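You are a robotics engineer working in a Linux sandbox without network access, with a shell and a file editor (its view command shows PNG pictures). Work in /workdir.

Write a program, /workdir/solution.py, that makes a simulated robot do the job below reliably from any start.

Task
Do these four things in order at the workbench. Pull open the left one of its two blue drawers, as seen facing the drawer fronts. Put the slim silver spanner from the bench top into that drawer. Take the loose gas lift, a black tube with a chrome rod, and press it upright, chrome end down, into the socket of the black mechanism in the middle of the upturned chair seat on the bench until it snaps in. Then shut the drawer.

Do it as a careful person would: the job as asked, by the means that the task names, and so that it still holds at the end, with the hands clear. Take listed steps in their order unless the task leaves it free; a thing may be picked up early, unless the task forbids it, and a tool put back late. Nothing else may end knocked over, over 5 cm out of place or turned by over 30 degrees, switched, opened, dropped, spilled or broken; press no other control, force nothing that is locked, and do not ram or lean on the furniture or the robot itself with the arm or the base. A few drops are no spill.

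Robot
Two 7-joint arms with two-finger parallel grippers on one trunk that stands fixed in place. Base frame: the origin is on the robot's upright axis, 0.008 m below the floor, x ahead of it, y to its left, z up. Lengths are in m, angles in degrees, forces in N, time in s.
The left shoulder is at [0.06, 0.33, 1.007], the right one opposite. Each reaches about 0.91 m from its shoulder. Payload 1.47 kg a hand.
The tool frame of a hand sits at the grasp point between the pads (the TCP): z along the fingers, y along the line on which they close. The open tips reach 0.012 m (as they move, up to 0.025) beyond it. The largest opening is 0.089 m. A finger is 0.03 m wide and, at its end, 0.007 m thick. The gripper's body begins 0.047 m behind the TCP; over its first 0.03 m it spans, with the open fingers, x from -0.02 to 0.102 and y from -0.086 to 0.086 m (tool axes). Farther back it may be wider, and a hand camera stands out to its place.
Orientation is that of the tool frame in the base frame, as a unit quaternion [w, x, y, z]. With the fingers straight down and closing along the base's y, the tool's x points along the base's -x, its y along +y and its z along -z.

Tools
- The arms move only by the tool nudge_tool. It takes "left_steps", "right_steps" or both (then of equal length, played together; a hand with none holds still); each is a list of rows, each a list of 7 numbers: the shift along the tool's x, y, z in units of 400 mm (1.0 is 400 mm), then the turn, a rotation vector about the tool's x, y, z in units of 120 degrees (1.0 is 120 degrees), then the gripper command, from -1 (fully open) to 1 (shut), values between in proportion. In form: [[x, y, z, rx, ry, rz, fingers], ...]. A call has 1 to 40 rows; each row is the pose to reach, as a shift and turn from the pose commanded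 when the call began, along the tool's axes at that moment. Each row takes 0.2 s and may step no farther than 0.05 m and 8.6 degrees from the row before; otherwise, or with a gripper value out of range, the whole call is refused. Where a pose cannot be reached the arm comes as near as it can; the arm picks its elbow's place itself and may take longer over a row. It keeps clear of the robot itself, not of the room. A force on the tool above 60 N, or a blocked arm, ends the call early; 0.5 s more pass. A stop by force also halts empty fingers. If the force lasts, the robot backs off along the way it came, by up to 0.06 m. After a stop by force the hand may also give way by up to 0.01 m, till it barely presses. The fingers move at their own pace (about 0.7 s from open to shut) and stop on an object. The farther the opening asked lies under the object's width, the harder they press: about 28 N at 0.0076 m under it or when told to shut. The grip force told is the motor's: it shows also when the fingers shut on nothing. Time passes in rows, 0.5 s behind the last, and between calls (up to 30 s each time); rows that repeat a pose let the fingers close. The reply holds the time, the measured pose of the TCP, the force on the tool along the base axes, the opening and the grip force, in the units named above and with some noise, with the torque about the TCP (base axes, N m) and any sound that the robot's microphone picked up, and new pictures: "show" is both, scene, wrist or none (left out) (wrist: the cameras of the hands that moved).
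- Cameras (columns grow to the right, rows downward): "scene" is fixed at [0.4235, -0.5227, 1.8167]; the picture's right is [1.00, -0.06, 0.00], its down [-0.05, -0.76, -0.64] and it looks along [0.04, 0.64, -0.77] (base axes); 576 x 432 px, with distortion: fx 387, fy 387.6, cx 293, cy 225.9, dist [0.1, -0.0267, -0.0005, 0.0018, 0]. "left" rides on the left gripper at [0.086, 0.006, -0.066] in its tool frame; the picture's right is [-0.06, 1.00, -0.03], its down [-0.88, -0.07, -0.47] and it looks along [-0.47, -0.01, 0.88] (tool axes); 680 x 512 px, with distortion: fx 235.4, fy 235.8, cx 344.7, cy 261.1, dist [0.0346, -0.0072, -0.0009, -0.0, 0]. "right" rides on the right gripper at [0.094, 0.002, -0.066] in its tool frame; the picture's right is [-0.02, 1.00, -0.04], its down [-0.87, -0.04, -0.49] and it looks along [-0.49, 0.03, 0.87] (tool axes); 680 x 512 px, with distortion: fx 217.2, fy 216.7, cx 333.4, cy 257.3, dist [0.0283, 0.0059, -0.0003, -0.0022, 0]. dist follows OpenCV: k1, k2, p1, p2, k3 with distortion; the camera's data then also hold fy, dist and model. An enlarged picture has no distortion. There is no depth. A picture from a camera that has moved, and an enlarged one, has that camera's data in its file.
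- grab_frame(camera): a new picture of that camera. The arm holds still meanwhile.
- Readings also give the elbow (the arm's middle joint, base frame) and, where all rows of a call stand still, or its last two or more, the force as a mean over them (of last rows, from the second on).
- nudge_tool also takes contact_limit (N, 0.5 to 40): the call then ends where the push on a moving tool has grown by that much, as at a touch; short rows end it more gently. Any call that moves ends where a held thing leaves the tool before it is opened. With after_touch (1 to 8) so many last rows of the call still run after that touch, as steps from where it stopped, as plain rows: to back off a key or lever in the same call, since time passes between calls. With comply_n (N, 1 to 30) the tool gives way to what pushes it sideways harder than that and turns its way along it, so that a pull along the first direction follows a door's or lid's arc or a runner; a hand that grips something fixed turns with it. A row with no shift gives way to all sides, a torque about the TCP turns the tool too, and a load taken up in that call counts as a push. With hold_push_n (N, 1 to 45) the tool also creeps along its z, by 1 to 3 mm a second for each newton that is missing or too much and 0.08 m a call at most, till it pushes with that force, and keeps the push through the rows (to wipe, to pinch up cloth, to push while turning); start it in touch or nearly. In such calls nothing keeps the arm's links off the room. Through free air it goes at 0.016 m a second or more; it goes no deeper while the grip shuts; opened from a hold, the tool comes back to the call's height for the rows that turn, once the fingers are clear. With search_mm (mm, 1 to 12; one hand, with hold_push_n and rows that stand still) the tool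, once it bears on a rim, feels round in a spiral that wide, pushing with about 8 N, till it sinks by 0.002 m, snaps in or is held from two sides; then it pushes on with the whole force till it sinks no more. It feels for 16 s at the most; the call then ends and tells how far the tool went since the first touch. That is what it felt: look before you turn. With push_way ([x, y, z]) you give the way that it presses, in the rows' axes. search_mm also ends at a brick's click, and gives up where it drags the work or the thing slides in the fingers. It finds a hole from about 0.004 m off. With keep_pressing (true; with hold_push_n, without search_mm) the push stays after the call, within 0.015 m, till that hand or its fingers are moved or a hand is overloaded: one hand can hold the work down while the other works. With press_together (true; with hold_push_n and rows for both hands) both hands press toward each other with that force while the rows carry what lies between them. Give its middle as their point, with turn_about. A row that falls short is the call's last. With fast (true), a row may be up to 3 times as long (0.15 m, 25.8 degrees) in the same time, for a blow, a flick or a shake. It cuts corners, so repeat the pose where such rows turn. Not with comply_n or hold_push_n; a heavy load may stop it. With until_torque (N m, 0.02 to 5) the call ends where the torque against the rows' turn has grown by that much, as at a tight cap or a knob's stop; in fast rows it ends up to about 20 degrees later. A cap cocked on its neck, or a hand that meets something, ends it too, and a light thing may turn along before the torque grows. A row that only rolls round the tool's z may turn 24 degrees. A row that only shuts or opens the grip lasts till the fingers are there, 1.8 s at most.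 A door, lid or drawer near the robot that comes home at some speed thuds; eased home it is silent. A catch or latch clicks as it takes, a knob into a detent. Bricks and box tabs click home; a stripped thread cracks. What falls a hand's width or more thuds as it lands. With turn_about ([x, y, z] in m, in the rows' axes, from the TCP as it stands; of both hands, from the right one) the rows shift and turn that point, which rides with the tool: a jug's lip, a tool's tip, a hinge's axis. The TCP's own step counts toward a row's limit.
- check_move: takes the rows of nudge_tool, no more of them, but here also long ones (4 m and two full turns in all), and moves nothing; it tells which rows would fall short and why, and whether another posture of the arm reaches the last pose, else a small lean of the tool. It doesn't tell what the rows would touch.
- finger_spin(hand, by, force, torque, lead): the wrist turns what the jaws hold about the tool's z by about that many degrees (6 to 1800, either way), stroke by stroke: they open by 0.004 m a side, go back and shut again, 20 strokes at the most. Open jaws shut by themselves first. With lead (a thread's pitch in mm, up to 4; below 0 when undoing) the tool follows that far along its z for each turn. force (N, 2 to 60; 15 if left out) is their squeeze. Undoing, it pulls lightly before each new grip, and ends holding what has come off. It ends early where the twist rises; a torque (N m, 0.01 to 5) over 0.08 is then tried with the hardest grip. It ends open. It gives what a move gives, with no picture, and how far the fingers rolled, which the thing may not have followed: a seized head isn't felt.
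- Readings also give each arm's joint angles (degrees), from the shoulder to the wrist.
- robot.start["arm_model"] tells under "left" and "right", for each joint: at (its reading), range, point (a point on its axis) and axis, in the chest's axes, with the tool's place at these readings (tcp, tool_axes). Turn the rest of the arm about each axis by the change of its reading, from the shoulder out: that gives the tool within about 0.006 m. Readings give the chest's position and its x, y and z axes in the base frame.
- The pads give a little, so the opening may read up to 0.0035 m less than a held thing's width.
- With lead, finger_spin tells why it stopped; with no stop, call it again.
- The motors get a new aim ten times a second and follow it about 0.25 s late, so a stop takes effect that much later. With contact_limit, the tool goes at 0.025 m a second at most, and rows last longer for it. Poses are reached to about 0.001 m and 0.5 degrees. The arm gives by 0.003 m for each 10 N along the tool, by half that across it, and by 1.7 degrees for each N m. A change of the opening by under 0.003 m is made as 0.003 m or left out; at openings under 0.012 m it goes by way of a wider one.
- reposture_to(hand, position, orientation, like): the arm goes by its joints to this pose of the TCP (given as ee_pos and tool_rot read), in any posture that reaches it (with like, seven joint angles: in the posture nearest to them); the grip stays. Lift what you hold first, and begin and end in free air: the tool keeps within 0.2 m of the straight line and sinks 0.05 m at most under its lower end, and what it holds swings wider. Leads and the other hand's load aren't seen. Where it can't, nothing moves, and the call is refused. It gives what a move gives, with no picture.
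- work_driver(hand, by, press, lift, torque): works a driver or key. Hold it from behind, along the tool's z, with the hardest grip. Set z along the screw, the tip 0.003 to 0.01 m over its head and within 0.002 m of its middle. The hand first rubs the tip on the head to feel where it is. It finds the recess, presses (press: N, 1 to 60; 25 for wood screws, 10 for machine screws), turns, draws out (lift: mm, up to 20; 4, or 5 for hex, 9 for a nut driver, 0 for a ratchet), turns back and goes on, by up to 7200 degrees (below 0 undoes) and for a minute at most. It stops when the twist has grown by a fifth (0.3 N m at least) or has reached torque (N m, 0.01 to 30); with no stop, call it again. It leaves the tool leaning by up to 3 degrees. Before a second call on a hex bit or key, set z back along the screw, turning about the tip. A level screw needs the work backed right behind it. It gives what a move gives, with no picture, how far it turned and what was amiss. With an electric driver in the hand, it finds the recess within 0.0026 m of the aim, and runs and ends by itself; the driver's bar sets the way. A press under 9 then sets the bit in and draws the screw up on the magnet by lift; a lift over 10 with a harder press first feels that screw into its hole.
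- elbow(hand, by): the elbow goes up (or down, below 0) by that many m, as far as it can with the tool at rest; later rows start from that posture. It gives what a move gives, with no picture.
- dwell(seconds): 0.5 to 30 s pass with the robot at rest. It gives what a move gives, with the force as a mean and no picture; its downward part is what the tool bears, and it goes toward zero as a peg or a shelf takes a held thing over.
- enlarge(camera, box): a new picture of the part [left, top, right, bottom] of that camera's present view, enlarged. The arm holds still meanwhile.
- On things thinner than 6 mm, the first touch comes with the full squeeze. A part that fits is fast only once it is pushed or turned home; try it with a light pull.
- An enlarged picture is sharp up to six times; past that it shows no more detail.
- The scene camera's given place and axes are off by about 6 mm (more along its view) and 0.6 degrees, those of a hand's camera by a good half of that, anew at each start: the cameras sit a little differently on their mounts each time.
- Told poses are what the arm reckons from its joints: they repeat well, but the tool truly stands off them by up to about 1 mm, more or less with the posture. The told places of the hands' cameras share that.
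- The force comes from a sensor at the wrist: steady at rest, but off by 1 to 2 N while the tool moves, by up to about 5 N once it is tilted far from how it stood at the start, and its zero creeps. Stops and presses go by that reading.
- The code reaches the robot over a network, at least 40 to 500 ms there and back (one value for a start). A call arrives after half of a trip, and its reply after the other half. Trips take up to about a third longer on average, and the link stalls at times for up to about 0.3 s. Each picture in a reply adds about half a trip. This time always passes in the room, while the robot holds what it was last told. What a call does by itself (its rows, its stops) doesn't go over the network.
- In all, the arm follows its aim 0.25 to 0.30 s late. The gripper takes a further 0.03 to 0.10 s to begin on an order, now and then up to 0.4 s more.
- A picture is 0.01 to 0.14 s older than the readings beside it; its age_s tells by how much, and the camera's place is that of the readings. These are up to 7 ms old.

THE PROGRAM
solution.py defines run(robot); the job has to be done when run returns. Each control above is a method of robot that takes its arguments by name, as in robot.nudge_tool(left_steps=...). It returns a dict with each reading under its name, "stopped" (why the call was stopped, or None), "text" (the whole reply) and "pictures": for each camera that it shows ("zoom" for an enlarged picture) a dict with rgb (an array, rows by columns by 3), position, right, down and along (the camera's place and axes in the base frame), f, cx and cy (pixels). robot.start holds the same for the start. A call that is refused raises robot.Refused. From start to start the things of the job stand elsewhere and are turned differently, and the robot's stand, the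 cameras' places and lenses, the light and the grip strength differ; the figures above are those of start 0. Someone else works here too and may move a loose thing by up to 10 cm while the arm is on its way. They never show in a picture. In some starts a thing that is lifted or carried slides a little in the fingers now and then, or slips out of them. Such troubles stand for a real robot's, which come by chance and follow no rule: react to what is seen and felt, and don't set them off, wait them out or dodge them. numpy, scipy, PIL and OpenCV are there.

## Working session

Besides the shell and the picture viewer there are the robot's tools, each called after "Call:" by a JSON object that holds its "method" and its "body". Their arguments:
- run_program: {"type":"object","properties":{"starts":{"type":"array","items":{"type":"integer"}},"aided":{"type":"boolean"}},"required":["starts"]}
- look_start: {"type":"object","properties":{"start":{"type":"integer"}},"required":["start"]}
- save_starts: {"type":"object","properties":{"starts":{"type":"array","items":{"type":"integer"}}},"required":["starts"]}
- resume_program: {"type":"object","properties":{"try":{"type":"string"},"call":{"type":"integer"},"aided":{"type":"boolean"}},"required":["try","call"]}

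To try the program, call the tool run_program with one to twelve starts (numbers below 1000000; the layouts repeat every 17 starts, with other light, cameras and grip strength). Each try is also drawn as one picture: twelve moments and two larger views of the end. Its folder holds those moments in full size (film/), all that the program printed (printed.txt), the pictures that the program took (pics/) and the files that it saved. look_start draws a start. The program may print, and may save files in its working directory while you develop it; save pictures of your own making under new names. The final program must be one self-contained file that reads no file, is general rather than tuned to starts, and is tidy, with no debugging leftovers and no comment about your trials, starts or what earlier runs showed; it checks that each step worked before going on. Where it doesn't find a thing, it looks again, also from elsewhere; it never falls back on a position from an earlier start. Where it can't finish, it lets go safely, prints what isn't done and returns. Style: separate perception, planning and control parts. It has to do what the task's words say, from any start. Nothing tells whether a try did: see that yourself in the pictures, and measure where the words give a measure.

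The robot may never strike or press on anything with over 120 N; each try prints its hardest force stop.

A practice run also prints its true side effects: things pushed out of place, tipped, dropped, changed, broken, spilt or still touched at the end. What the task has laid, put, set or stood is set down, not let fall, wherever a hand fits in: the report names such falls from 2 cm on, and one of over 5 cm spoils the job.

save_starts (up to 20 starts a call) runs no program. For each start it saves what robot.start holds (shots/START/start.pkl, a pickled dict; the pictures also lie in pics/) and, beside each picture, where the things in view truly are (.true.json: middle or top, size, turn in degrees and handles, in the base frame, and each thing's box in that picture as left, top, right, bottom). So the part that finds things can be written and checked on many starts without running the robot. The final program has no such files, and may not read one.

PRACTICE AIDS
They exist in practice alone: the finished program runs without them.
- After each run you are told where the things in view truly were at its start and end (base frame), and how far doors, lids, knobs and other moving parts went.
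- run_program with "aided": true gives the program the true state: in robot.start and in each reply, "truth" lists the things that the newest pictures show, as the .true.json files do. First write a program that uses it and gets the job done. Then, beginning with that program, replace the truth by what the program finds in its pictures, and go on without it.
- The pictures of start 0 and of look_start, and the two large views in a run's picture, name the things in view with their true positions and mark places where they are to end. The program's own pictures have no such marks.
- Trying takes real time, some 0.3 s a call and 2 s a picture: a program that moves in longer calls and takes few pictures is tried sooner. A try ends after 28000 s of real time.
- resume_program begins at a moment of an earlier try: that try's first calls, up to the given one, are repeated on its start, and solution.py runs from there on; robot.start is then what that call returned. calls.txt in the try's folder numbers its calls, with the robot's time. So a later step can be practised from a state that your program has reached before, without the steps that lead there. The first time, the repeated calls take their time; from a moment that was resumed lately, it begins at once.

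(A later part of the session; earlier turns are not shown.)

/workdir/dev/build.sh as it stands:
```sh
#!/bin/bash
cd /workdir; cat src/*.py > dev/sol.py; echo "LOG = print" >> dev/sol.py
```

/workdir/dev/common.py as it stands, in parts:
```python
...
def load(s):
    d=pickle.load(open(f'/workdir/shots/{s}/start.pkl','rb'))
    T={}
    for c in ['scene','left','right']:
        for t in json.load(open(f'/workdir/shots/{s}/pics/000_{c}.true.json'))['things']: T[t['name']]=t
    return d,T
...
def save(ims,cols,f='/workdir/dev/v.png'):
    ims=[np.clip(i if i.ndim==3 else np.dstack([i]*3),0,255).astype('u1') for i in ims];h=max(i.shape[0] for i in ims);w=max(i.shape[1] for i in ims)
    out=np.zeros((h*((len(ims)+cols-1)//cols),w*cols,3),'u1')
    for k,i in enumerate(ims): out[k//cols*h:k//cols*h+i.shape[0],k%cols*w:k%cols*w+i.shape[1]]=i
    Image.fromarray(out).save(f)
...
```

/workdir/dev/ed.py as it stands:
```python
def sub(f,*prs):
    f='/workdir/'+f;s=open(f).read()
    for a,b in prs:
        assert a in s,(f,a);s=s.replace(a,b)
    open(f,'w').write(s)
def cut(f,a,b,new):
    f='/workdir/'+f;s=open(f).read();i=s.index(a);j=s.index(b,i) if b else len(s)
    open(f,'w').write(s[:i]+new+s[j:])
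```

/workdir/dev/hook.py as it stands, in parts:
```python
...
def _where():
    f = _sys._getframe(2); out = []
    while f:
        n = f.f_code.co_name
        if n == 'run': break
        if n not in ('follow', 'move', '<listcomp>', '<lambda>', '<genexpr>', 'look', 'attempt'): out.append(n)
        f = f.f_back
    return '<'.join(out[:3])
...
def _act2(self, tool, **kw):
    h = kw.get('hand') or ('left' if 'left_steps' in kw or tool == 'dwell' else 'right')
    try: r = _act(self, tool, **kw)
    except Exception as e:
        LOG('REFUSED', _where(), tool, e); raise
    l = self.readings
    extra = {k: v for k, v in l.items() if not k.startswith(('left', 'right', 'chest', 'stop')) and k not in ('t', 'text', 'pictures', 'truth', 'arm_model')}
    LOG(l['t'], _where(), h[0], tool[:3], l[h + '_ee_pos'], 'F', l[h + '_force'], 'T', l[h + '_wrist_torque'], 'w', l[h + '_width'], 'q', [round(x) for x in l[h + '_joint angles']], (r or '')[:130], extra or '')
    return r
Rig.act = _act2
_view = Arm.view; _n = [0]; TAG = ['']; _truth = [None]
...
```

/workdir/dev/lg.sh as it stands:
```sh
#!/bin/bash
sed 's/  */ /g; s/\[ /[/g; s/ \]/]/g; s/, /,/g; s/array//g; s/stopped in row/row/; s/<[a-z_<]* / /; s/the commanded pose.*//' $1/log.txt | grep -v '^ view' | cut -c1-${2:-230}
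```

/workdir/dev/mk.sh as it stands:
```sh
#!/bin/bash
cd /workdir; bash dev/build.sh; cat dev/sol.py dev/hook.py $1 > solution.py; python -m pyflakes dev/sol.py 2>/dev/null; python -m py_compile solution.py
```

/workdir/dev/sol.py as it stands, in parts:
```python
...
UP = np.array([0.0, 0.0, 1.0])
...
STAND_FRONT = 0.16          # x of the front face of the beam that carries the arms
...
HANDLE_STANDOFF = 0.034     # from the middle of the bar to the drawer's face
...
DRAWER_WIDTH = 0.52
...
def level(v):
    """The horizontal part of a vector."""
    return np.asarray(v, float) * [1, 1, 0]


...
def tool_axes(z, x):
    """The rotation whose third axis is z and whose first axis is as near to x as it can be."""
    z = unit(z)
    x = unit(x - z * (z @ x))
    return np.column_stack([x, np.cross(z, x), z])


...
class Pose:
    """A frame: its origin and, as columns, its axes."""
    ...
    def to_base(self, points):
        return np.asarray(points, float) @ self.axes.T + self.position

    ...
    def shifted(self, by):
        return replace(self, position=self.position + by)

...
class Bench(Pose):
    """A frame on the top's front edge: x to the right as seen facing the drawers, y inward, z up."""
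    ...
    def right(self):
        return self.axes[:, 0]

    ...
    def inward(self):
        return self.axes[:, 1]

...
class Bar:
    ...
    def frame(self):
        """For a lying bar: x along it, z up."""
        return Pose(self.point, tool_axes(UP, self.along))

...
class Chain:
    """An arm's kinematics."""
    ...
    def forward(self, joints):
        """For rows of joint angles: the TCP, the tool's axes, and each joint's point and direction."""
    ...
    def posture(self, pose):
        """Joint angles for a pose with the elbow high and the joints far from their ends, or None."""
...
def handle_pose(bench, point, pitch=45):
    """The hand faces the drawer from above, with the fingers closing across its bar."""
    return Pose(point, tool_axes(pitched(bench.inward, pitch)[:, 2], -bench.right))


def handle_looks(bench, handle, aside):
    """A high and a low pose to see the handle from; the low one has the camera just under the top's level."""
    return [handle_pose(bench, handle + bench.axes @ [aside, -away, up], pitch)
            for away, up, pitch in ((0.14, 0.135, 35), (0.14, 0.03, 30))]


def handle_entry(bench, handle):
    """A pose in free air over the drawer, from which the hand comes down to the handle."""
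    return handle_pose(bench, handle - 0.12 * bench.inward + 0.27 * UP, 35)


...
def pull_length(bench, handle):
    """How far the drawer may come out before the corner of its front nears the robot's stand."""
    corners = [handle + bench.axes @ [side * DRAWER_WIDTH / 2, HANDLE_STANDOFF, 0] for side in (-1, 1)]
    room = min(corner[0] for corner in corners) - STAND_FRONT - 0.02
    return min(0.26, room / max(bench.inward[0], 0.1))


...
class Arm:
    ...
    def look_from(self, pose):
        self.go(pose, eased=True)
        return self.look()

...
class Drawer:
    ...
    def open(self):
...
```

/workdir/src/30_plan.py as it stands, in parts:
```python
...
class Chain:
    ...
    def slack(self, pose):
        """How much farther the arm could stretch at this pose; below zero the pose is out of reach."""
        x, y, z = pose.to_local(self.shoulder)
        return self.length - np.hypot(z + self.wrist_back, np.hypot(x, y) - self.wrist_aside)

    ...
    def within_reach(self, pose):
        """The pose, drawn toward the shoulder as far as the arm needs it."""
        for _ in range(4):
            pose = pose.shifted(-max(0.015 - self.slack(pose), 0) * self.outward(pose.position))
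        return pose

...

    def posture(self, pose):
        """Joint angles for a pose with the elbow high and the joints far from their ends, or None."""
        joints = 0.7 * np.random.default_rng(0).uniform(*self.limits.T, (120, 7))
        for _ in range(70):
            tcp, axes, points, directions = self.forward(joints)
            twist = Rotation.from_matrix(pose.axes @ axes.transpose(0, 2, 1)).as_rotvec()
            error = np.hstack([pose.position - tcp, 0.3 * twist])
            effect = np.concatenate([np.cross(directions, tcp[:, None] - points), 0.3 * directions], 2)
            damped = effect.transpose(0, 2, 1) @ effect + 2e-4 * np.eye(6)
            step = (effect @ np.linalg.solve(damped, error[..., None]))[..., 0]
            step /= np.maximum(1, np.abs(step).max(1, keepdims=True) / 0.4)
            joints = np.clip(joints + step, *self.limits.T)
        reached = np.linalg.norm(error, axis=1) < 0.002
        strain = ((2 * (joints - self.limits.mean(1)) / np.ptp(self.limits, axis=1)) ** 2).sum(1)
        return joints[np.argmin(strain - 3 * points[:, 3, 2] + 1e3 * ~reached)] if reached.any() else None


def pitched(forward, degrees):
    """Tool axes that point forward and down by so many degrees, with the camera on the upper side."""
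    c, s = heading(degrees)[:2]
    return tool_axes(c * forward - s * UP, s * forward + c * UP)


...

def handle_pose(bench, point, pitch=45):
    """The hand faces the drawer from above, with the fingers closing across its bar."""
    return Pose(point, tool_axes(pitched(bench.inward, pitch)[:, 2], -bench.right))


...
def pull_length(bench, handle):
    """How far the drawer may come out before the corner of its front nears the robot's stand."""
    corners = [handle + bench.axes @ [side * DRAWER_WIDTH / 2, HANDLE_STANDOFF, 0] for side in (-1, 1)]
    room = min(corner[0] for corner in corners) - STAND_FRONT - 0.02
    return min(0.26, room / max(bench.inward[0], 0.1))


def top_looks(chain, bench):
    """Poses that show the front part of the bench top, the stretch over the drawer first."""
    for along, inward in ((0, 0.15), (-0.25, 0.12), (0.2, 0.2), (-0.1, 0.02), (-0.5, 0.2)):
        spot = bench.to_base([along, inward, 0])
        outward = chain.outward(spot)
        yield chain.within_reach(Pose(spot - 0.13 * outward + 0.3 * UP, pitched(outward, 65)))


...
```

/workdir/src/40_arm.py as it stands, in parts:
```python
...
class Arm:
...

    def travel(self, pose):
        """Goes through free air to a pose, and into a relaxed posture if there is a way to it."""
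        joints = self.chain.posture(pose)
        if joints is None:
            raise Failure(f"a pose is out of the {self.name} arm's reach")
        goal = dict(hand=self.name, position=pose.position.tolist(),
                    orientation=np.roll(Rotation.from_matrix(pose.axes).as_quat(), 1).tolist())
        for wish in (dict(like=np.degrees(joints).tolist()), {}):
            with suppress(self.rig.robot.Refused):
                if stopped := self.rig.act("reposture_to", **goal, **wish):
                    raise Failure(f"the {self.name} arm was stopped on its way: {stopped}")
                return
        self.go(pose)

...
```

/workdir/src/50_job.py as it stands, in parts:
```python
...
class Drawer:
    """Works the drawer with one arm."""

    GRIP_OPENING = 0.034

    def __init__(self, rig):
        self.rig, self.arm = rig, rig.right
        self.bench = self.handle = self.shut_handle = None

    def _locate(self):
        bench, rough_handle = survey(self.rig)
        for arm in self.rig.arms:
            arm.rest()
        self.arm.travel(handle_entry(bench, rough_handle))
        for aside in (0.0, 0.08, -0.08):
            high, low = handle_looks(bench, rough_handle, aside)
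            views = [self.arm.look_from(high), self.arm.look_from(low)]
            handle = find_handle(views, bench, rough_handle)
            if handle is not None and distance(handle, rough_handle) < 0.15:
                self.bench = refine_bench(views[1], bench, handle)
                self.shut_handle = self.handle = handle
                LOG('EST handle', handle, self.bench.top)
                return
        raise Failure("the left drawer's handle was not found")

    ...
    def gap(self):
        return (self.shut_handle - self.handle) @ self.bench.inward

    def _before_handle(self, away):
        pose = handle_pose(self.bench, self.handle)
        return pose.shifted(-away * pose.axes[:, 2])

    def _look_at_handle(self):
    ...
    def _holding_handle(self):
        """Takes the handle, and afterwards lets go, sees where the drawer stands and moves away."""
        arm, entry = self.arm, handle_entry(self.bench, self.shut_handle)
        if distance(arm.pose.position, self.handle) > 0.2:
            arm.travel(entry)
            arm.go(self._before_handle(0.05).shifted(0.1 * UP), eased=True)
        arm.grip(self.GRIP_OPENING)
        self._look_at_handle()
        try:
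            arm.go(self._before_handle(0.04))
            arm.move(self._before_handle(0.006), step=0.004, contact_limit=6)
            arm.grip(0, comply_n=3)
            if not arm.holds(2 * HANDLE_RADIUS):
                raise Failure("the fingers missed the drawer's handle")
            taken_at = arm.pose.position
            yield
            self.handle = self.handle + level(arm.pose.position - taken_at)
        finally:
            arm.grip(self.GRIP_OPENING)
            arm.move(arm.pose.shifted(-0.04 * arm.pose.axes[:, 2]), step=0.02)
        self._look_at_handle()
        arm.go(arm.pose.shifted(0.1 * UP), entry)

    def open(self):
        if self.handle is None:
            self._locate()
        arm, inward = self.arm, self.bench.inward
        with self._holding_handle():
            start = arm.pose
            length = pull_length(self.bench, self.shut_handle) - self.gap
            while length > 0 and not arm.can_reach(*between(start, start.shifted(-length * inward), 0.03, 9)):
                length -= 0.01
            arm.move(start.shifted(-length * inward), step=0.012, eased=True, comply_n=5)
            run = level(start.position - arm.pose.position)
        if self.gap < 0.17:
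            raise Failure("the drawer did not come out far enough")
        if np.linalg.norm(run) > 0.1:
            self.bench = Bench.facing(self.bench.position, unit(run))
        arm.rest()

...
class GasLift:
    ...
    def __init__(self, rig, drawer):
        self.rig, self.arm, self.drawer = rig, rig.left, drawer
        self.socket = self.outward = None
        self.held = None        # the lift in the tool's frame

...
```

```bash
cd /workdir; bash dev/lg.sh runs/015_start0 220 | head -24; grep -l hardest runs/*/log.txt; grep -h -m1 hardest runs/*/log.txt | cut -c1-260
```

```text
5.3 travel r rep [0.4346,-0.3957,1.1673] F [0.4,-0.2,-0.1] T [0.03,0.05,0.0] w 0.0889 q [-8,-33,-1,121,-1,72,1] 
9.0 travel l rep [0.4344,0.396,1.1669] F [0.3,-1.3,0.4] T [0.15,0.04,0.08] w 0.0889 q [-7,-33,-2,120,-2,72,1] 
11.9 travel r rep [0.4751,-0.0853,0.9329] F [0.4,-0.7,-0.4] T [0.09,-0.02,0.1] w 0.0889 q [9,-2,11,159,-28,-34,-77] 
13.8 go r nud [0.4609,-0.0977,0.7977] F [0.3,-0.5,-0.4] T [0.06,-0.02,0.09] w 0.0889 q [13,32,9,157,-13,-63,-98] 
15.5 go r nud [0.4593,-0.0982,0.6932] F [0.3,-0.6,-0.4] T [0.07,-0.02,0.1] w 0.0889 q [16,63,7,142,-13,-83,-103] 
EST handle [0.5624 0.0068 0.6458] 0.7565000000000003
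16.9 grip r nud [0.4592,-0.0982,0.6931] F [0.5,-0.6,-0.2] T [0.06,0.0,0.11] w 0.0341 q [16,63,7,142,-13,-83,-103] 
18.6 _look_at_handle r nud [0.5344,-0.0146,0.682] F [0.5,-0.5,-0.2] T [0.07,0.01,0.08] w 0.0341 q [21,53,11,128,-2,-44,-102] 
 handle seen off by -0.0009216780475405792
19.5 go r nud [0.5396,-0.0115,0.6734] F [0.2,-0.2,-0.4] T [0.06,-0.03,0.04] w 0.0341 q [22,55,10,126,-1,-44,-102] 
22.0 _holding_handle r nud [0.5586,0.0045,0.6504] F [0.3,-0.5,-0.1] T [0.05,0.02,0.07] w 0.0341 q [23,60,10,118,-1,-42,-102] 
23.0 grip r nud [0.5588,0.0047,0.6509] F [0.6,0.4,0.1] T [-0.28,-0.28,-0.39] w 0.0117 q [23,60,10,118,-1,-42,-102] 
29.4 open r nud [0.3908,-0.1274,0.6511] F [0.1,1.3,-0.3] T [-0.38,-0.37,-0.49] w 0.0117 q [23,63,5,151,-2,-80,-102] row 25 (right hand): the arm was blocked (hand on the robot's body); 
30.4 grip r nud [0.3908,-0.1274,0.6511] F [0.4,-0.3,-0.4] T [0.05,0.0,0.05] w 0.0343 q [23,63,5,151,-2,-80,-102] {'hardest press of base,trunk or arm so far': '46 N'}
31.6 _holding_handle r nud [0.3669,-0.1427,0.6788] F [0.6,-0.3,-0.4] T [0.06,0.01,0.06] w 0.0343 q [23,59,5,159,-2,-83,-101] {'hardest press of base,trunk or arm so far': '46 N'}
32.4 _look_at_handle r nud [0.3657,-0.148,0.6815] F [0.3,-0.2,-0.3] T [0.03,0.0,0.03] w 0.0343 q [21,57,2,160,-10,-81,-101] {'hardest press of base,trunk or arm so far': '46 N'}
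 handle seen off by -0.001839257929763763
34.2 go r nud [0.3662,-0.149,0.7814] F [0.3,-0.4,-0.3] T [0.06,-0.01,0.04] w 0.0343 q [20,25,2,175,-13,-63,-97] {'hardest press of base,trunk or arm so far': '46 N'}
36.0 go r nud [0.4676,-0.0661,0.9162] F [0.3,-0.4,-0.5] T [0.08,-0.03,0.06] w 0.0343 q [20,2,6,160,-16,-37,-84] {'hardest press of base,trunk or arm so far': '46 N'}
37.0 rest r nud [0.4672,-0.0674,0.9473] F [0.3,-0.5,-0.4] T [0.08,-0.03,0.07] w 0.0343 q [20,-5,4,159,-24,-31,-77] {'hardest press of base,trunk or arm so far': '46 N'}
38.2 grip r nud [0.4673,-0.0671,0.9465] F [0.4,-0.4,-0.3] T [0.06,0.0,0.08] w 0.0889 q [20,-5,4,159,-24,-31,-77] {'hardest press of base,trunk or arm so far': '46 N'}
41.1 travel r rep [0.4341,-0.3959,1.1673] F [0.2,-0.1,-0.2] T [0.01,0.02,0.0] w 0.0889 q [-8,-33,-1,120,-1,72,1] {'hardest press of base,trunk or arm so far': '46 N'}
44.0 travel l rep [0.464,-0.0701,0.9217] F [0.1,-0.7,0.3] T [0.09,0.01,0.02] w 0.0889 q [39,21,13,98,-22,63,100] {'hardest press of base,trunk or arm so far': '46 N'}
47.0 travel l rep [0.5706,0.1528,1.0566] F [0.2,-1.3,-0.3] T [0.16,0.0,0.09] w 0.0889 q [13,-6,6,118,1,43,-1] {'hardest press of base,trunk or arm so far': '46 N'}
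runs/015_start0/log.txt
29.4 open r nud [0.3908, -0.1274, 0.6511] F [0.1, 1.3, -0.3] T [-0.38, -0.37, -0.49] w 0.0117 q [23, 63, 5, 151, -2, -80, -102] stopped in row 25 (right hand): the arm was blocked (hand on the robot's body); the commanded pose is now the measured one {'the rig
```

```bash
cd /workdir; grep -h -m1 hardest runs/015_start0/log.txt; bash dev/lg.sh runs/012_start0 200 | grep -A3 -B3 ' open r'; for r in runs/015_start{2,5,11} runs/01[01]* runs/009*; do echo -n "$r "; bash dev/lg.sh $r 200 | grep -m1 -E ' (open|pull[a-z_]*) r'; echo; done | grep nud; ls runs/015_start0/film; cd dev; python -c "
from common import *
d,T=load(0);print(d['arm_model']['right'])"
```

```text
29.4 open r nud [0.3908, -0.1274, 0.6511] F [0.1, 1.3, -0.3] T [-0.38, -0.37, -0.49] w 0.0117 q [23, 63, 5, 151, -2, -80, -102] stopped in row 25 (right hand): the arm was blocked (hand on the robot's body); the commanded pose is now the measured one {'the right wrist leant on something, up to 52 N': '', 'hardest press of base, trunk or arm so far': '46 N'}
19.6 go r nud [0.5343,-0.0135,0.6758] F [0.3,-0.3,-0.3] T [0.05,-0.02,0.05] w 0.0341 q [22,54,10,127,-1,-45,-102] 
22.0 _holding_handle r nud [0.5527,0.0008,0.6517] F [0.2,-0.5,-0.2] T [0.06,0.0,0.06] w 0.0341 q [23,60,10,119,-1,-43,-102] 
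23.3 grip r nud [0.5548,0.0026,0.6546] F [3.6,1.3,1.8] T [-0.3,-0.3,-0.49] w 0.0117 q [23,59,10,119,-1,-43,-102] 
29.8 open r nud [0.3711,-0.1428,0.655] F [-0.5,-0.8,1.1] T [0.11,-0.15,0.0] w 0.0117 q [33,64,-7,154,-10,-84,-90] row 27 (right hand): the arm was blocked (hand on the robot's body); 
30.8 grip r nud [0.3711,-0.1428,0.6549] F [0.3,-0.4,-0.3] T [0.06,-0.01,0.06] w 0.0343 q [33,64,-7,154,-10,-84,-90] {'the right wrist leant on something,up to 5 N': ''}
31.9 _holding_handle r nud [0.3628,-0.1486,0.6652] F [0.3,-0.3,-0.3] T [0.05,0.01,0.05] w 0.0343 q [33,62,-7,157,-11,-85,-90] row 3 (right hand): the arm was blocked (arm near the robot's body); 
33.6 _look_at_handle r nud [0.3449,-0.163,0.6836] F [0.2,-0.5,-0.3] T [0.08,-0.01,0.05] w 0.0343 q [66,73,-32,161,-10,-94,-57] 
runs/015_start2 30.2 open r nud [0.3761,-0.0959,0.644] F [-0.4,-1.5,0.4] T [-0.05,-0.12,-0.14] w 0.0116 q [50,64,-14,150,-6,-78,-77] row 32 (right hand): the arm was blocked (hand on something outside); 
runs/015_start5 30.9 open r nud [0.4285,-0.0835,0.6379] F [4.5,-0.3,0.1] T [-0.65,-0.27,-0.83] w 0.0115 q [25,60,-3,141,-23,-64,-98] 
runs/015_start11 31.7 open r nud [0.322,0.0095,0.6457] F [5.8,2.0,-0.4] T [0.05,-0.07,-0.15] w 0.0116 q [12,45,35,143,-161,52,59] 
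runs/010_start12 33.0 open r nud [0.3896,-0.2026,0.6452] F [-0.5,9.8,1.7] T [-0.3,-0.35,-0.12] w 0.0115 q [6,64,-3,153,-26,-78,-108] 
runs/011_start11 32.8 open r nud [0.3224,0.0108,0.6456] F [2.6,3.8,1.5] T [0.11,-0.09,-0.16] w 0.0116 q [13,45,34,143,-160,52,59] 
runs/011_start2 31.3 open r nud [0.3731,-0.1013,0.6437] F [1.0,0.4,0.3] T [-0.06,-0.1,-0.21] w 0.0116 q [54,66,-17,150,-6,-80,-73] 
00_0s.png
01_17s.png
02_29s.png
03_47s.png
04_70s.png
05_81s.png
06_104s.png
07_118s.png
08_139s.png
09_173s.png
10_195s.png
11_226s.png
{'at': [44.74, -8.1, 5.03, 87.39, 0.72, 100.77, -130.18], 'range': [[-175.0, 175.0], [-116.0, 118.0], [-175.0, 175.0], [-3.0, 181.0], [-175.0, 175.0], [-95.0, 178.0], [-175.0, 175.0]], 'point': [[0.06, -0.33, 0.0], [0.06, -0.33, 0.0], [0.0307, -0.3591, 0.2901], [0.0642, -0.3193, 0.2974], [0.2712, -0.0724, 0.437], [0.2712, -0.0724, 0.437], [0.3201, -0.0144, 0.3399]], 'axis': [[0.0, 0.0, 1.0], [-0.704, 0.7102, 0.0], [-0.1, -0.0992, 0.99], [-0.7629, 0.6464, -0.0123], [0.6336, 0.7512, 0.1852], [-0.7644, 0.6447, 0.0], [-0.0012, -0.0013, -1.0]], 'slides': [False, False, False, False, False, False, False], 'tcp': [0.3199, -0.0146, 0.1901], 'tool_axes': [[-1.0, -0.0006, 0.0012], [-0.0006, 1.0, -0.0013], [-0.0012, -0.0013, -1.0]]}
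```

```bash
cd /workdir/dev; grep -h -m1 'something outside' ../runs/015_start2/log.txt | cut -c100-; grep -h 'leant' ../runs/*/log.txt | sed 's/.*{/{/' | sort | uniq -c; grep -c 'arm was blocked' ../runs/*/log.txt | grep -v ':0'; python -c "
from common import *
import sol
from sol import *
d,T=load(0);ch=Chain(d['arm_model']['right'],Pose(np.array(d['chest position']),np.array(d['chest axes']).T))
for q in ([23,63,5,151,-2,-80,-102],[33,64,-7,154,-10,-84,-90],[66,73,-32,161,-10,-94,-57],[50,64,-14,150,-6,-78,-77],[54,66,-17,150,-6,-80,-73],[25,60,-3,141,-23,-64,-98],[12,45,35,143,-161,52,59],[6,64,-3,153,-26,-78,-108],[21,57,2,160,-10,-81,-101]):
    t,a,p,_=ch.forward(np.radians([q]));print(q,t[0],'elbow',p[0,3],'wrist',p[0,5],p[0,6])
save([np.array(Image.open(f).convert('RGB').resize((1000,750))) for f in ('../runs/015_start0/film/02_29s.png',sorted(glob.glob('../runs/015_start2/film/*'))[2])],2)
"
```

```text
, 64, -14, 150, -6, -78, -77] stopped in row 32 (right hand): the arm was blocked (hand on something outside); the commanded pose is now the measured one 
      1 {'the right wrist leant on something, up to 37 N': ''}
      1 {'the right wrist leant on something, up to 5 N': ''}
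      1 {'the right wrist leant on something, up to 52 N': '', 'hardest press of base, trunk or arm so far': '46 N'}
../runs/012_start0/log.txt:2
../runs/015_start0/log.txt:1
../runs/015_start2/log.txt:1
[23, 63, 5, 151, -2, -80, -102] [ 0.3954 -0.1308  0.6516] elbow [ 0.3203 -0.2143  1.0934] wrist [ 0.1948 -0.2455  0.7669] [ 0.3036 -0.1888  0.7548]
[33, 64, -7, 154, -10, -84, -90] [ 0.3734 -0.1431  0.6546] elbow [ 0.3034 -0.1793  1.0886] wrist [ 0.1918 -0.2838  0.7725] [ 0.2886 -0.2087  0.7592]
[66, 73, -32, 161, -10, -94, -57] [ 0.3445 -0.1653  0.6826] elbow [ 0.2046 -0.0733  1.05  ] wrist [ 0.1966 -0.3321  0.8129] [ 0.2611 -0.2299  0.789 ]
[50, 64, -14, 150, -6, -78, -77] [ 0.3772 -0.0996  0.6445] elbow [ 0.2533 -0.1191  1.0896] wrist [ 0.2137 -0.2561  0.7687] [ 0.2961 -0.1661  0.7514]
[54, 66, -17, 150, -6, -80, -73] [ 0.3737 -0.1008  0.6443] elbow [ 0.2417 -0.1058  1.0802] wrist [ 0.2141 -0.2623  0.7672] [ 0.2922 -0.1685  0.7501]
[25, 60, -3, 141, -23, -64, -98] [ 0.4255 -0.0804  0.6352] elbow [ 0.3148 -0.2139  1.108 ] wrist [ 0.2751 -0.2485  0.7609] [ 0.36   -0.161   0.7432]
[12, 45, 35, 143, -161, 52, 59] [0.3243 0.0142 0.6499] elbow [ 0.286  -0.2509  1.1838] wrist [ 0.249  -0.1017  0.8681] [ 0.2423 -0.0559  0.7539]
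[6, 64, -3, 153, -26, -78, -108] [ 0.3917 -0.2066  0.6426] elbow [ 0.345  -0.3026  1.0883] wrist [ 0.2026 -0.3294  0.7684] [ 0.3104 -0.2727  0.7496]
[21, 57, 2, 160, -10, -81, -101] [ 0.3669 -0.147   0.6815] elbow [ 0.3154 -0.2298  1.1225] wrist [ 0.1783 -0.2753  0.8025] [ 0.283  -0.2121  0.7871]
```

View /workdir/dev/v.png

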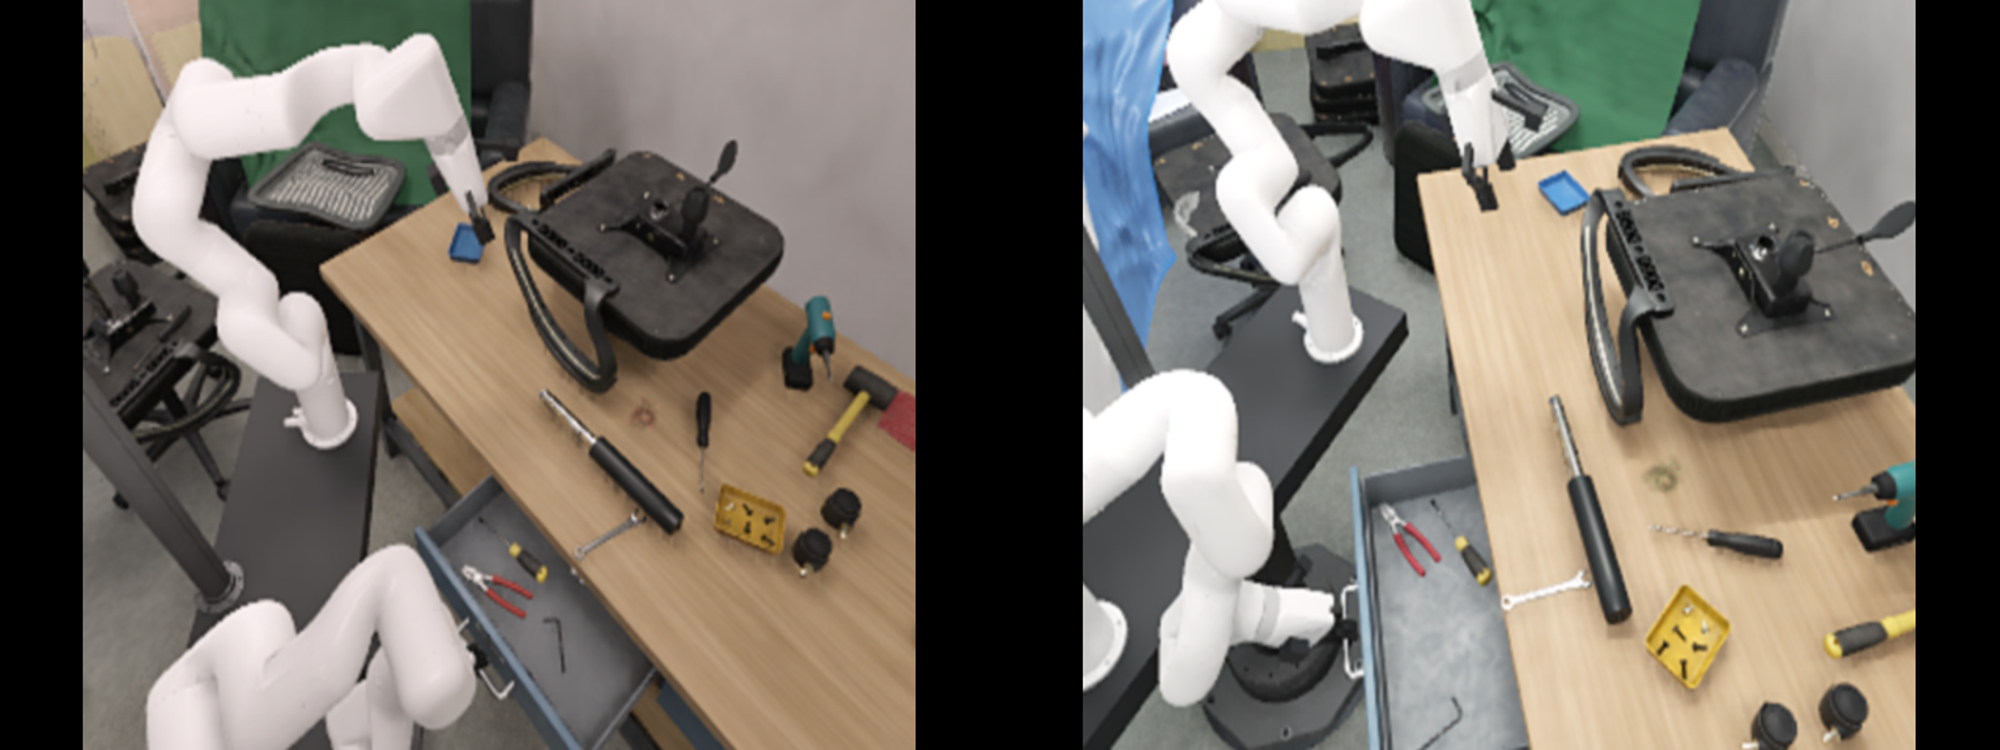

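```bash
cd /workdir/dev; cat > t17.py <<'EOF'
from common import *
import sol
from sol import *
def sols(ch,pose,n=300):
    joints=np.random.default_rng(0).uniform(*ch.limits.T,(n,7))*0.9
    for _ in range(70):
        tcp,axes,points,directions=ch.forward(joints)
        twist=Rotation.from_matrix(pose.axes@axes.transpose(0,2,1)).as_rotvec()
        error=np.hstack([pose.position-tcp,0.3*twist])
        effect=np.concatenate([np.cross(directions,tcp[:,None]-points),0.3*directions],2)
        damped=effect.transpose(0,2,1)@effect+2e-4*np.eye(6)
        step=(effect@np.linalg.solve(damped,error[...,None]))[...,0]
        step/=np.maximum(1,np.abs(step).max(1,keepdims=True)/0.4)
        joints=np.clip(joints+step,*ch.limits.T)
    ok=np.linalg.norm(error,axis=1)<0.002
    return joints[ok],points[ok],directions[ok]
def clear(p): return np.hypot(np.maximum(p[...,0]-.16,0),np.maximum(p[...,2]-.74,0))
for s in range(17):
    d,T=load(s);o,B=frame(T);b=Bench(o,B);h=np.array(T['tool drawer']['handles'][0]);L=pull_length(b,h)
    out=[s,h[:2].round(2),round(np.degrees(np.arctan2(*b.inward[1::-1]))),round(L,2)]
    ch=Chain(d['arm_model']['left'],Pose(np.array(d['chest position']),np.array(d['chest axes']).T))
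    p=handle_pose(b,h-L*b.inward);p=p.shifted(-0.006*p.axes[:,2])
    j,P,D=sols(ch,p);m=(j[:,5]>0)&(P[:,3,2]>1.1)
    c=np.min([clear(P[m,5]+k*D[m,5]) for k in (-.05,0,.05)],0)
    out+=['axis',clear(p.to_base([0,0,-.25])).round(3),'wrist',c.min().round(3),c.max().round(3)]
    for pose in (handle_entry(b,h),handle_looks(b,h,0)[1],p):
        q=ch.posture(pose);out.append(np.degrees(q).round().astype(int))
    out.append(clear(handle_looks(b,h,0)[1].to_base([0,0,-.25])).round(3))
    print(*out)
EOF
OMP_NUM_THREADS=1 python t17.py | sed 's/  */ /g'
```

```text
Traceback (most recent call last):
  File "/workdir/dev/t17.py", line 25, in <module>
    out+=['axis',clear(p.to_base([0,0,-.25])).round(3),'wrist',c.min().round(3),c.max().round(3)]
                                                               ~~~~~^^
ValueError: zero-size array to reduction operation minimum which has no identity
```

```bash
cd /workdir/dev; sed -i 's/m=(j\[:,5\]>0)&(P\[:,3,2\]>1.1)/m=(j[:,5]>0)\&(P[:,3,2]>P[:,3,2].max()-.06)/' t17.py; OMP_NUM_THREADS=1 python t17.py | sed 's/  */ /g'
```

```text
0 [0.56 0. ] 38 0.26 axis 0.105 wrist 0.076 0.121 [ 66 30 -3 96 -54 77 -145] [ 70 62 -5 84 -58 70 -126] [ 72 63 2 78 -48 67 -128] 0.138
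1 [0.61 0.11] 49 0.26 axis 0.182 wrist 0.113 0.169 [ 50 28 3 98 -56 79 -143] [ 54 61 1 87 -63 72 -123] [ 61 62 2 82 -48 66 -127] 0.223
2 [0.57 0.07] 40 0.26 axis 0.11 wrist 0.07 0.126 [ 41 25 20 107 -64 79 -139] [ 68 58 -9 96 -60 63 -121] [ 65 58 5 92 -54 63 -122] 0.151
3 [0.58 0. ] 39 0.26 axis 0.118 wrist 0.075 0.125 [ 65 33 -3 92 -54 78 -146] [ 69 64 -6 80 -56 70 -128] [ 70 66 3 74 -48 69 -130] 0.155
4 [0.61 0.07] 47 0.26 axis 0.169 wrist 0.1 0.151 [ 52 34 5 91 -57 81 -144] [ 57 67 1 77 -61 74 -126] [ 63 68 3 71 -47 70 -130] 0.214
5 [0.6 0.12] 51 0.26 axis 0.175 wrist 0.103 0.16 [ 50 29 4 100 -56 79 -140] [ 54 62 1 87 -62 73 -121] [ 61 64 2 81 -47 67 -125] 0.216
6 [0.56 0.06] 38 0.26 axis 0.091 wrist 0.068 0.116 [ 41 23 22 110 -64 79 -137] [ 68 57 -6 98 -62 64 -119] [ 71 57 0 95 -51 59 -122] 0.127
7 [0.54 0.02] 40 0.26 axis 0.085 wrist 0.061 0.105 [ 67 29 -3 100 -53 77 -141] [ 70 63 -4 86 -57 70 -123] [ 72 64 2 80 -47 67 -125] 0.119
8 [0.58 0.11] 50 0.26 axis 0.16 wrist 0.092 0.149 [ 51 28 5 101 -56 80 -139] [ 56 62 2 87 -61 74 -120] [ 63 64 2 81 -47 67 -124] 0.201
9 [0.57 0.17] 50 0.26 axis 0.15 wrist 0.097 0.156 [ 39 18 14 115 -60 77 -137] [ 54 53 0 104 -65 68 -115] [ 56 54 7 100 -55 63 -117] 0.187
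10 [0.52 0.16] 51 0.26 axis 0.127 wrist 0.087 0.146 [ 39 16 19 117 -56 82 -134] [ 56 51 3 106 -62 72 -112] [ 58 53 10 100 -53 66 -114] 0.155
11 [0.49 0.15] 40 0.22 axis 0.086 wrist 0.08 0.128 [ 40 6 23 131 -58 75 -133] [ 65 47 0 119 -68 65 -106] [ 67 45 3 119 -59 54 -109] 0.081
12 [ 0.59 -0.04] 39 0.26 axis 0.12 wrist 0.065 0.111 [ 64 41 -2 80 -53 80 -149] [ 68 73 -5 65 -55 74 -134] [ 73 76 -1 56 -43 73 -137] 0.164
13 [0.56 0.11] 46 0.26 axis 0.128 wrist 0.078 0.138 [ 40 24 19 108 -61 81 -137] [ 58 57 2 96 -64 71 -117] [ 60 58 8 91 -54 66 -119] 0.167
14 [0.62 0.01] 45 0.26 axis 0.167 wrist 0.098 0.137 [ 54 43 5 78 -57 84 -147] [ 63 75 -5 61 -54 76 -134] [ 68 79 -3 51 -40 75 -138] 0.215
15 [0.56 0.16] 48 0.26 axis 0.126 wrist 0.081 0.14 [ 39 17 15 118 -60 77 -136] [ 56 53 0 106 -66 67 -113] [ 58 53 7 102 -56 62 -115] 0.164
16 [0.6 0.08] 47 0.26 axis 0.154 wrist 0.089 0.143 [ 52 32 5 96 -57 80 -142] [ 57 65 1 82 -62 74 -124] [ 64 66 2 76 -47 68 -127] 0.199
```

```bash
cd /workdir/dev; python - <<'EOF'
from ed import *
sub('src/30_plan.py',('def posture(self, pose):','def posture(self, pose, wrist_high=False):'),
('''        return joints[np.argmin(strain - 3 * points[:, 3, 2] + 1e3 * ~reached)] if reached.any() else None''',
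'''        height = 3 * points[:, 3, 2] + 15 * wrist_high * points[:, 5, 2]
        return joints[np.argmin(strain - height + 1e3 * ~reached)] if reached.any() else None'''))
sub('src/40_arm.py',('def travel(self, pose):','def travel(self, pose, wrist_high=False):'),('self.chain.posture(pose)','self.chain.posture(pose, wrist_high)'))
sub('src/50_job.py',('arm.travel(handle_entry(bench, rough_handle))','arm.travel(handle_entry(bench, rough_handle), wrist_high=True)'),('arm.travel(entry)','arm.travel(entry, wrist_high=True)'),
('"""Works the drawer with one arm."""','"""Works the drawer with the right arm, whose wrist has to stay high to clear the robot\'s stand."""'))
EOF
bash build.sh; python - <<'EOF'
s=open('t17.py').read()
s=s[:s.index("    ch=Chain")]+'''    ch=Chain(d['arm_model']['right'],Pose(np.array(d['chest position']),np.array(d['chest axes']).T))
    p=handle_pose(b,h-L*b.inward);p=p.shifted(-0.006*p.axes[:,2])
    for pose in (handle_entry(b,h),handle_looks(b,h,0)[1],handle_pose(b,h),p):
        q=ch.posture(pose,True);out.append(np.degrees(q).round().astype(int))
    print(*out)
'''
open('t18.py','w').write(s)
EOF
OMP_NUM_THREADS=1 python t18.py | sed 's/  */ /g'
```

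```text
0 [0.56 0. ] 38 0.26 [ 13 -6 21 141 156 11 113] [ 27 37 2 144 170 60 89] [ 32 51 1 102 170 19 95] [ 35 31 -7 157 169 54 93]
1 [0.61 0.11] 49 0.26 [ -7 17 46 118 149 4 104] [ 4 48 25 121 160 41 75] [ 33 67 10 72 143 3 112] [ 7 38 17 136 159 34 79]
2 [0.57 0.07] 40 0.26 [ -31 11 66 130 -170 9 70] [ 43 67 -7 131 -3 -78 -83] [ 24 61 14 88 -170 12 66] [ 54 66 -16 150 -6 -80 -74]
3 [0.58 0. ] 39 0.26 [ 15 -4 18 139 149 11 118] [ 26 37 0 142 167 59 90] [ 25 53 7 99 170 16 89] [ 31 31 -7 155 164 52 92]
4 [0.61 0.07] 47 0.26 [-13 13 48 125 145 8 110] [ 4 47 20 125 157 45 78] [ 23 66 16 77 159 5 88] [ 3 39 15 139 156 38 79]
5 [0.6 0.12] 51 0.26 [ -3 18 43 119 149 6 104] [ 5 51 25 120 158 41 74] [ 33 69 12 70 145 3 108] [ 8 41 16 135 158 36 79]
6 [0.56 0.06] 38 0.26 [ -39 5 76 134 -170 11 76] [ 60 71 -19 133 3 -80 -68] [ 27 58 11 93 -170 16 71] [ 54 67 -11 152 0 -83 -75]
7 [0.54 0.02] 40 0.26 [ 41 -5 -5 142 165 13 102] [-18 53 36 142 166 57 56] [ 38 53 -2 103 170 21 98] [ 27 36 1 157 170 57 86]
8 [0.58 0.11] 50 0.26 [ -8 15 48 123 153 7 101] [ 31 45 2 126 160 51 93] [ 32 66 11 76 155 5 98] [ 3 41 20 138 160 37 74]
9 [0.57 0.17] 50 0.26 [ 24 15 21 116 164 5 99] [ 41 45 0 121 170 47 93] [ 28 73 17 66 -152 1 39] [ 52 38 -10 137 167 41 101]
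10 [0.52 0.16] 51 0.26 [ 19 8 28 124 165 6 99] [ 41 64 1 129 -9 -72 -93] [ 32 64 15 80 -170 6 62] [ 65 36 -19 145 168 46 105]
11 [0.49 0.15] 40 0.22 [ 22 2 26 134 -146 13 60] [ 41 41 12 136 -166 58 80] [ 30 59 19 94 -149 21 49] [ 50 36 5 142 -163 44 85]
12 [ 0.59 -0.04] 39 0.26 [ 22 -4 5 141 140 15 122] [ -6 42 20 140 158 54 76] [ 23 54 6 100 162 18 95] [ 17 34 -4 154 156 53 89]
13 [0.56 0.11] 46 0.26 [ 0 9 40 126 166 8 96] [ 35 42 1 131 170 53 90] [ 23 64 18 82 -170 9 59] [ 45 35 -8 146 168 47 96]
14 [0.62 0.01] 45 0.26 [ -8 7 37 131 132 15 124] [ 7 45 11 129 152 50 86] [ 15 64 18 83 157 7 86] [ 8 37 5 142 149 43 87]
15 [0.56 0.16] 48 0.26 [ -4 18 47 120 -165 8 60] [ 59 69 -18 123 -5 -71 -72] [ 24 71 22 74 -150 7 34] [ 83 45 -32 141 170 46 121]
16 [0.6 0.08] 47 0.26 [ -7 11 43 126 149 9 108] [ 0 49 25 126 160 45 73] [ 35 63 4 81 151 10 108] [ 0 41 20 141 160 39 73]
```

```bash
cd /workdir/dev; python - <<'EOF'
from ed import *
sub('src/30_plan.py',('def posture(self, pose, wrist_high=False):','def posture(self, pose):'),
('''        height = 3 * points[:, 3, 2] + 15 * wrist_high * points[:, 5, 2]
        return joints[np.argmin(strain - height + 1e3 * ~reached)] if reached.any() else None''','''        return joints[np.argmin(strain - 3 * points[:, 3, 2] + 1e3 * ~reached)] if reached.any() else None'''),
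('''    """The hand faces the drawer from above, with the fingers closing across its bar."""
    return Pose(point, tool_axes(pitched(bench.inward, pitch)[:, 2], -bench.right))
''','''    """The hand faces the drawer from above, fingers across its bar, the wrist swung away from the stand."""
    swing = 0.32 * np.copysign(1, bench.right[0]) * bench.right
    return Pose(point, tool_axes(pitched(bench.inward, pitch)[:, 2] - swing, -swing))
'''),("return min(0.26, room","return min(0.245, room"))
sub('src/40_arm.py',('def travel(self, pose, wrist_high=False):','def travel(self, pose):'),('self.chain.posture(pose, wrist_high)','self.chain.posture(pose)'))
sub('src/50_job.py',(', wrist_high=True',''),
('"""Works the drawer with the right arm, whose wrist has to stay high to clear the robot\'s stand."""','"""Works the drawer with the left arm; the right one would have to fold up against the stand."""'),("rig, rig.right\n","rig, rig.left\n"),("self._before_handle(0.006)","self._before_handle(0.008)"))
EOF
bash build.sh; OMP_NUM_THREADS=1 python t17.py | sed 's/  */ /g'
```

```text
0 [0.56 0. ] 38 0.24 axis 0.147 wrist 0.083 0.131 [ 62 46 2 70 -47 100 -152] [ 68 77 -5 55 -43 91 -140] [ 71 80 0 46 -32 91 -143] 0.187
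1 [0.61 0.11] 49 0.24 axis 0.247 wrist 0.164 0.206 [ 52 43 1 74 -46 99 -151] [ 55 74 -2 60 -45 90 -137] [ 61 77 -2 53 -31 87 -142] 0.284
2 [0.57 0.07] 40 0.24 axis 0.161 wrist 0.096 0.149 [ 57 37 2 86 -47 93 -149] [ 61 69 -1 73 -48 84 -133] [ 62 69 7 69 -41 82 -135] 0.203
3 [0.58 0. ] 39 0.24 axis 0.165 wrist 0.1 0.13 [ 61 50 1 63 -47 102 -154] [ 67 82 -6 46 -42 94 -143] [ 73 89 -12 31 -22 95 -150] 0.205Traceback (most recent call last):
  File "/workdir/dev/t17.py", line 23, in <module>
    j,P,D=sols(ch,p);m=(j[:,5]>0)&(P[:,3,2]>P[:,3,2].max()-.06)
                                            ~~~~~~~~~~~~^^
    return umr_maximum(a, axis, None, out, keepdims, initial, where)
ValueError: zero-size array to reduction operation maximum which has no identity
```

```bash
cd /workdir/dev; python - <<'EOF'
from ed import *
cut('src/30_plan.py','def handle_pose(','def top_looks','''class HandlePoses:
    """The hand's poses at the drawer: it comes from above, with the fingers closing across the bar.

    The wrist is swung aside, away from the robot's stand, as far as the arm's reach allows.
    """

    def __init__(self, chain, bench, shut_handle):
        self.bench, self.shut_handle = bench, shut_handle
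        corners = [shut_handle + bench.axes @ [side * DRAWER_WIDTH / 2, HANDLE_STANDOFF, 0] for side in (-1, 1)]
        room = min(corner[0] for corner in corners) - STAND_FRONT - 0.02
        self.pull = min(0.245, room / max(bench.inward[0], 0.1))
        for degrees in range(18, -13, -2):
            self.swing = np.tan(np.radians(degrees)) * bench.right
            if chain.slack(self.facing(shut_handle - self.pull * bench.inward, 0.05)) > 0.05:
                break
        self.entry = self.facing(shut_handle - 0.12 * bench.inward + 0.27 * UP, pitch=35)

    def facing(self, point, away=0.0, pitch=45):
        axes = tool_axes(pitched(self.bench.inward, pitch)[:, 2] - self.swing, -self.bench.right)
        return Pose(point - away * axes[:, 2], axes)

    def looks(self, aside):
        """A high and a low pose to see the handle from; the low one has the camera just under the top's level."""
        return [self.facing(self.shut_handle + self.bench.axes @ [aside, -0.14, up], pitch=pitch)
                for up, pitch in ((0.135, 35), (0.03, 30))]


def drawer_look(bench, drawer):
    return Pose(drawer.to_base([0, 0.03, 0.32]), pitched(bench.inward, 75))


''')
sub('src/50_job.py',("self.bench = self.handle = self.shut_handle = None","self.bench = self.handle = self.poses = None"),
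("        self.arm.travel(handle_entry(bench, rough_handle))\n","        poses = HandlePoses(self.arm.chain, bench, rough_handle)\n        self.arm.travel(poses.entry)\n"),
('''            high, low = handle_looks(bench, rough_handle, aside)
            views = [self.arm.look_from(high), self.arm.look_from(low)]
''','''            views = [self.arm.look_from(self.arm.chain.within_reach(pose)) for pose in poses.looks(aside)]
'''),("(0.0, 0.08, -0.08)","(0.0, 0.06, -0.04)"),
("self.shut_handle = self.handle = handle","self.handle, self.poses = handle, HandlePoses(self.arm.chain, self.bench, handle)"),
("(self.shut_handle - self.handle)","(self.poses.shut_handle - self.handle)"),
('''        pose = handle_pose(self.bench, self.handle)
        return pose.shifted(-away * pose.axes[:, 2])
''','''        return self.poses.facing(self.handle, away)
'''),("handle_entry(self.bench, self.shut_handle)","self.poses.entry"),("pull_length(self.bench, self.shut_handle)","self.poses.pull"))
s=open('t17.py').read()
s=s[:s.index("for s in range(17)")]+'''for s in range(17):
    d,T=load(s);o,B=frame(T);b=Bench(o,B);h=np.array(T['tool drawer']['handles'][0])
    ch=Chain(d['arm_model']['left'],Pose(np.array(d['chest position']),np.array(d['chest axes']).T));H=HandlePoses(ch,b,h)
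    out=[s,round(H.pull,2),round(np.degrees(np.arctan(H.swing@b.right)))]
    for p in (H.facing(h-H.pull*b.inward,.008),H.looks(0)[1]):
        q=ch.posture(p);_,_,P,D=ch.forward(q[None]);out+=[np.degrees(q).round().astype(int),np.array([clear(P[0,5]+k*D[0,5]) for k in (-.08,0,.04)]).round(3)]
    print(*out)
'''
open('t18.py','w').write(s)
EOF
bash build.sh; OMP_NUM_THREADS=1 python t18.py | sed 's/  */ /g'
```

```text
0 0.24 6 [ 69 67 5 71 -45 74 -132] [0.098 0.155 0.189] [ 68 66 -4 76 -53 76 -130] [0.099 0.173 0.21 ]
1 0.24 8 [ 58 66 5 72 -44 76 -132] [0.147 0.224 0.263] [ 58 66 -4 77 -51 78 -131] [0.17 0.249 0.288]
2 0.24 16 [ 62 68 7 72 -42 80 -134] [0.108 0.176 0.213] [ 62 67 -2 76 -49 82 -132] [0.125 0.203 0.242]
3 0.24 4 [ 68 68 4 70 -46 73 -133] [0.1 0.163 0.198] [ 67 67 -4 74 -54 75 -131] [0.108 0.183 0.22 ]
4 0.24 2 [ 62 69 3 70 -47 71 -131] [0.121 0.198 0.237] [ 61 68 -6 75 -54 73 -130] [0.149 0.225 0.263]
5 0.24 8 [ 58 68 5 71 -43 76 -131] [0.138 0.216 0.255] [ 57 67 -4 77 -50 78 -129] [0.163 0.241 0.28 ]
6 0.24 18 [ 64 68 7 72 -41 81 -133] [0.097 0.16 0.196] [ 63 68 -1 76 -48 83 -131] [0.109 0.186 0.225]
7 0.24 8 [ 69 69 6 70 -44 76 -130] [0.085 0.139 0.173] [ 68 68 -3 76 -51 78 -128] [0.084 0.158 0.195]
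8 0.24 8 [ 59 68 5 72 -43 76 -130] [0.128 0.204 0.243] [ 59 67 -3 78 -50 78 -128] [0.15 0.228 0.267]
9 0.24 18 [ 54 63 7 80 -39 79 -130] [0.148 0.223 0.261] [ 54 63 -2 85 -47 81 -128] [0.168 0.248 0.287]
10 0.24 18 [ 57 61 8 82 -36 81 -127] [0.136 0.202 0.238] [ 57 60 0 88 -43 83 -125] [0.145 0.222 0.261]
11 0.22 18 [ 62 52 6 103 -41 69 -124] [0.11 0.152 0.182] [ 52 55 12 103 -57 82 -115] [0.105 0.163 0.196]
12 0.24 -4 [ 70 71 1 66 -50 67 -132] [0.082 0.149 0.185] [ 69 70 -7 71 -58 69 -130] [0.101 0.174 0.21 ]
13 0.24 14 [ 60 66 7 75 -41 79 -131] [0.121 0.192 0.229] [ 60 65 -2 80 -48 81 -129] [0.137 0.216 0.255]
14 0.24 -6 [ 65 71 1 66 -50 66 -130] [0.101 0.178 0.217] [ 65 71 -8 71 -58 68 -129] [0.135 0.207 0.244]
15 0.24 18 [ 56 62 7 84 -40 77 -129] [0.13 0.201 0.239] [ 56 62 -2 87 -47 80 -126] [0.148 0.227 0.267]
16 0.24 4 [ 62 68 4 72 -46 72 -130] [0.115 0.19 0.229] [ 61 67 -5 77 -53 74 -128] [0.139 0.216 0.254]
```

```bash
cd /workdir/dev; python - <<'EOF'
from ed import *
sub('dev/hook.py',("    return r\n","""    if (r and 'as much as was asked' not in r) or any(k not in ('heard', 'hardest press of base, trunk or arm so far') for k in extra) or extra.get('heard', 'snap') != 'snap':
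        print('!!', l['t'], _where(), (r or '')[:90], extra)
    return r
"""))
EOF
cd ..; bash dev/mk.sh
```

```text
(no output)
```

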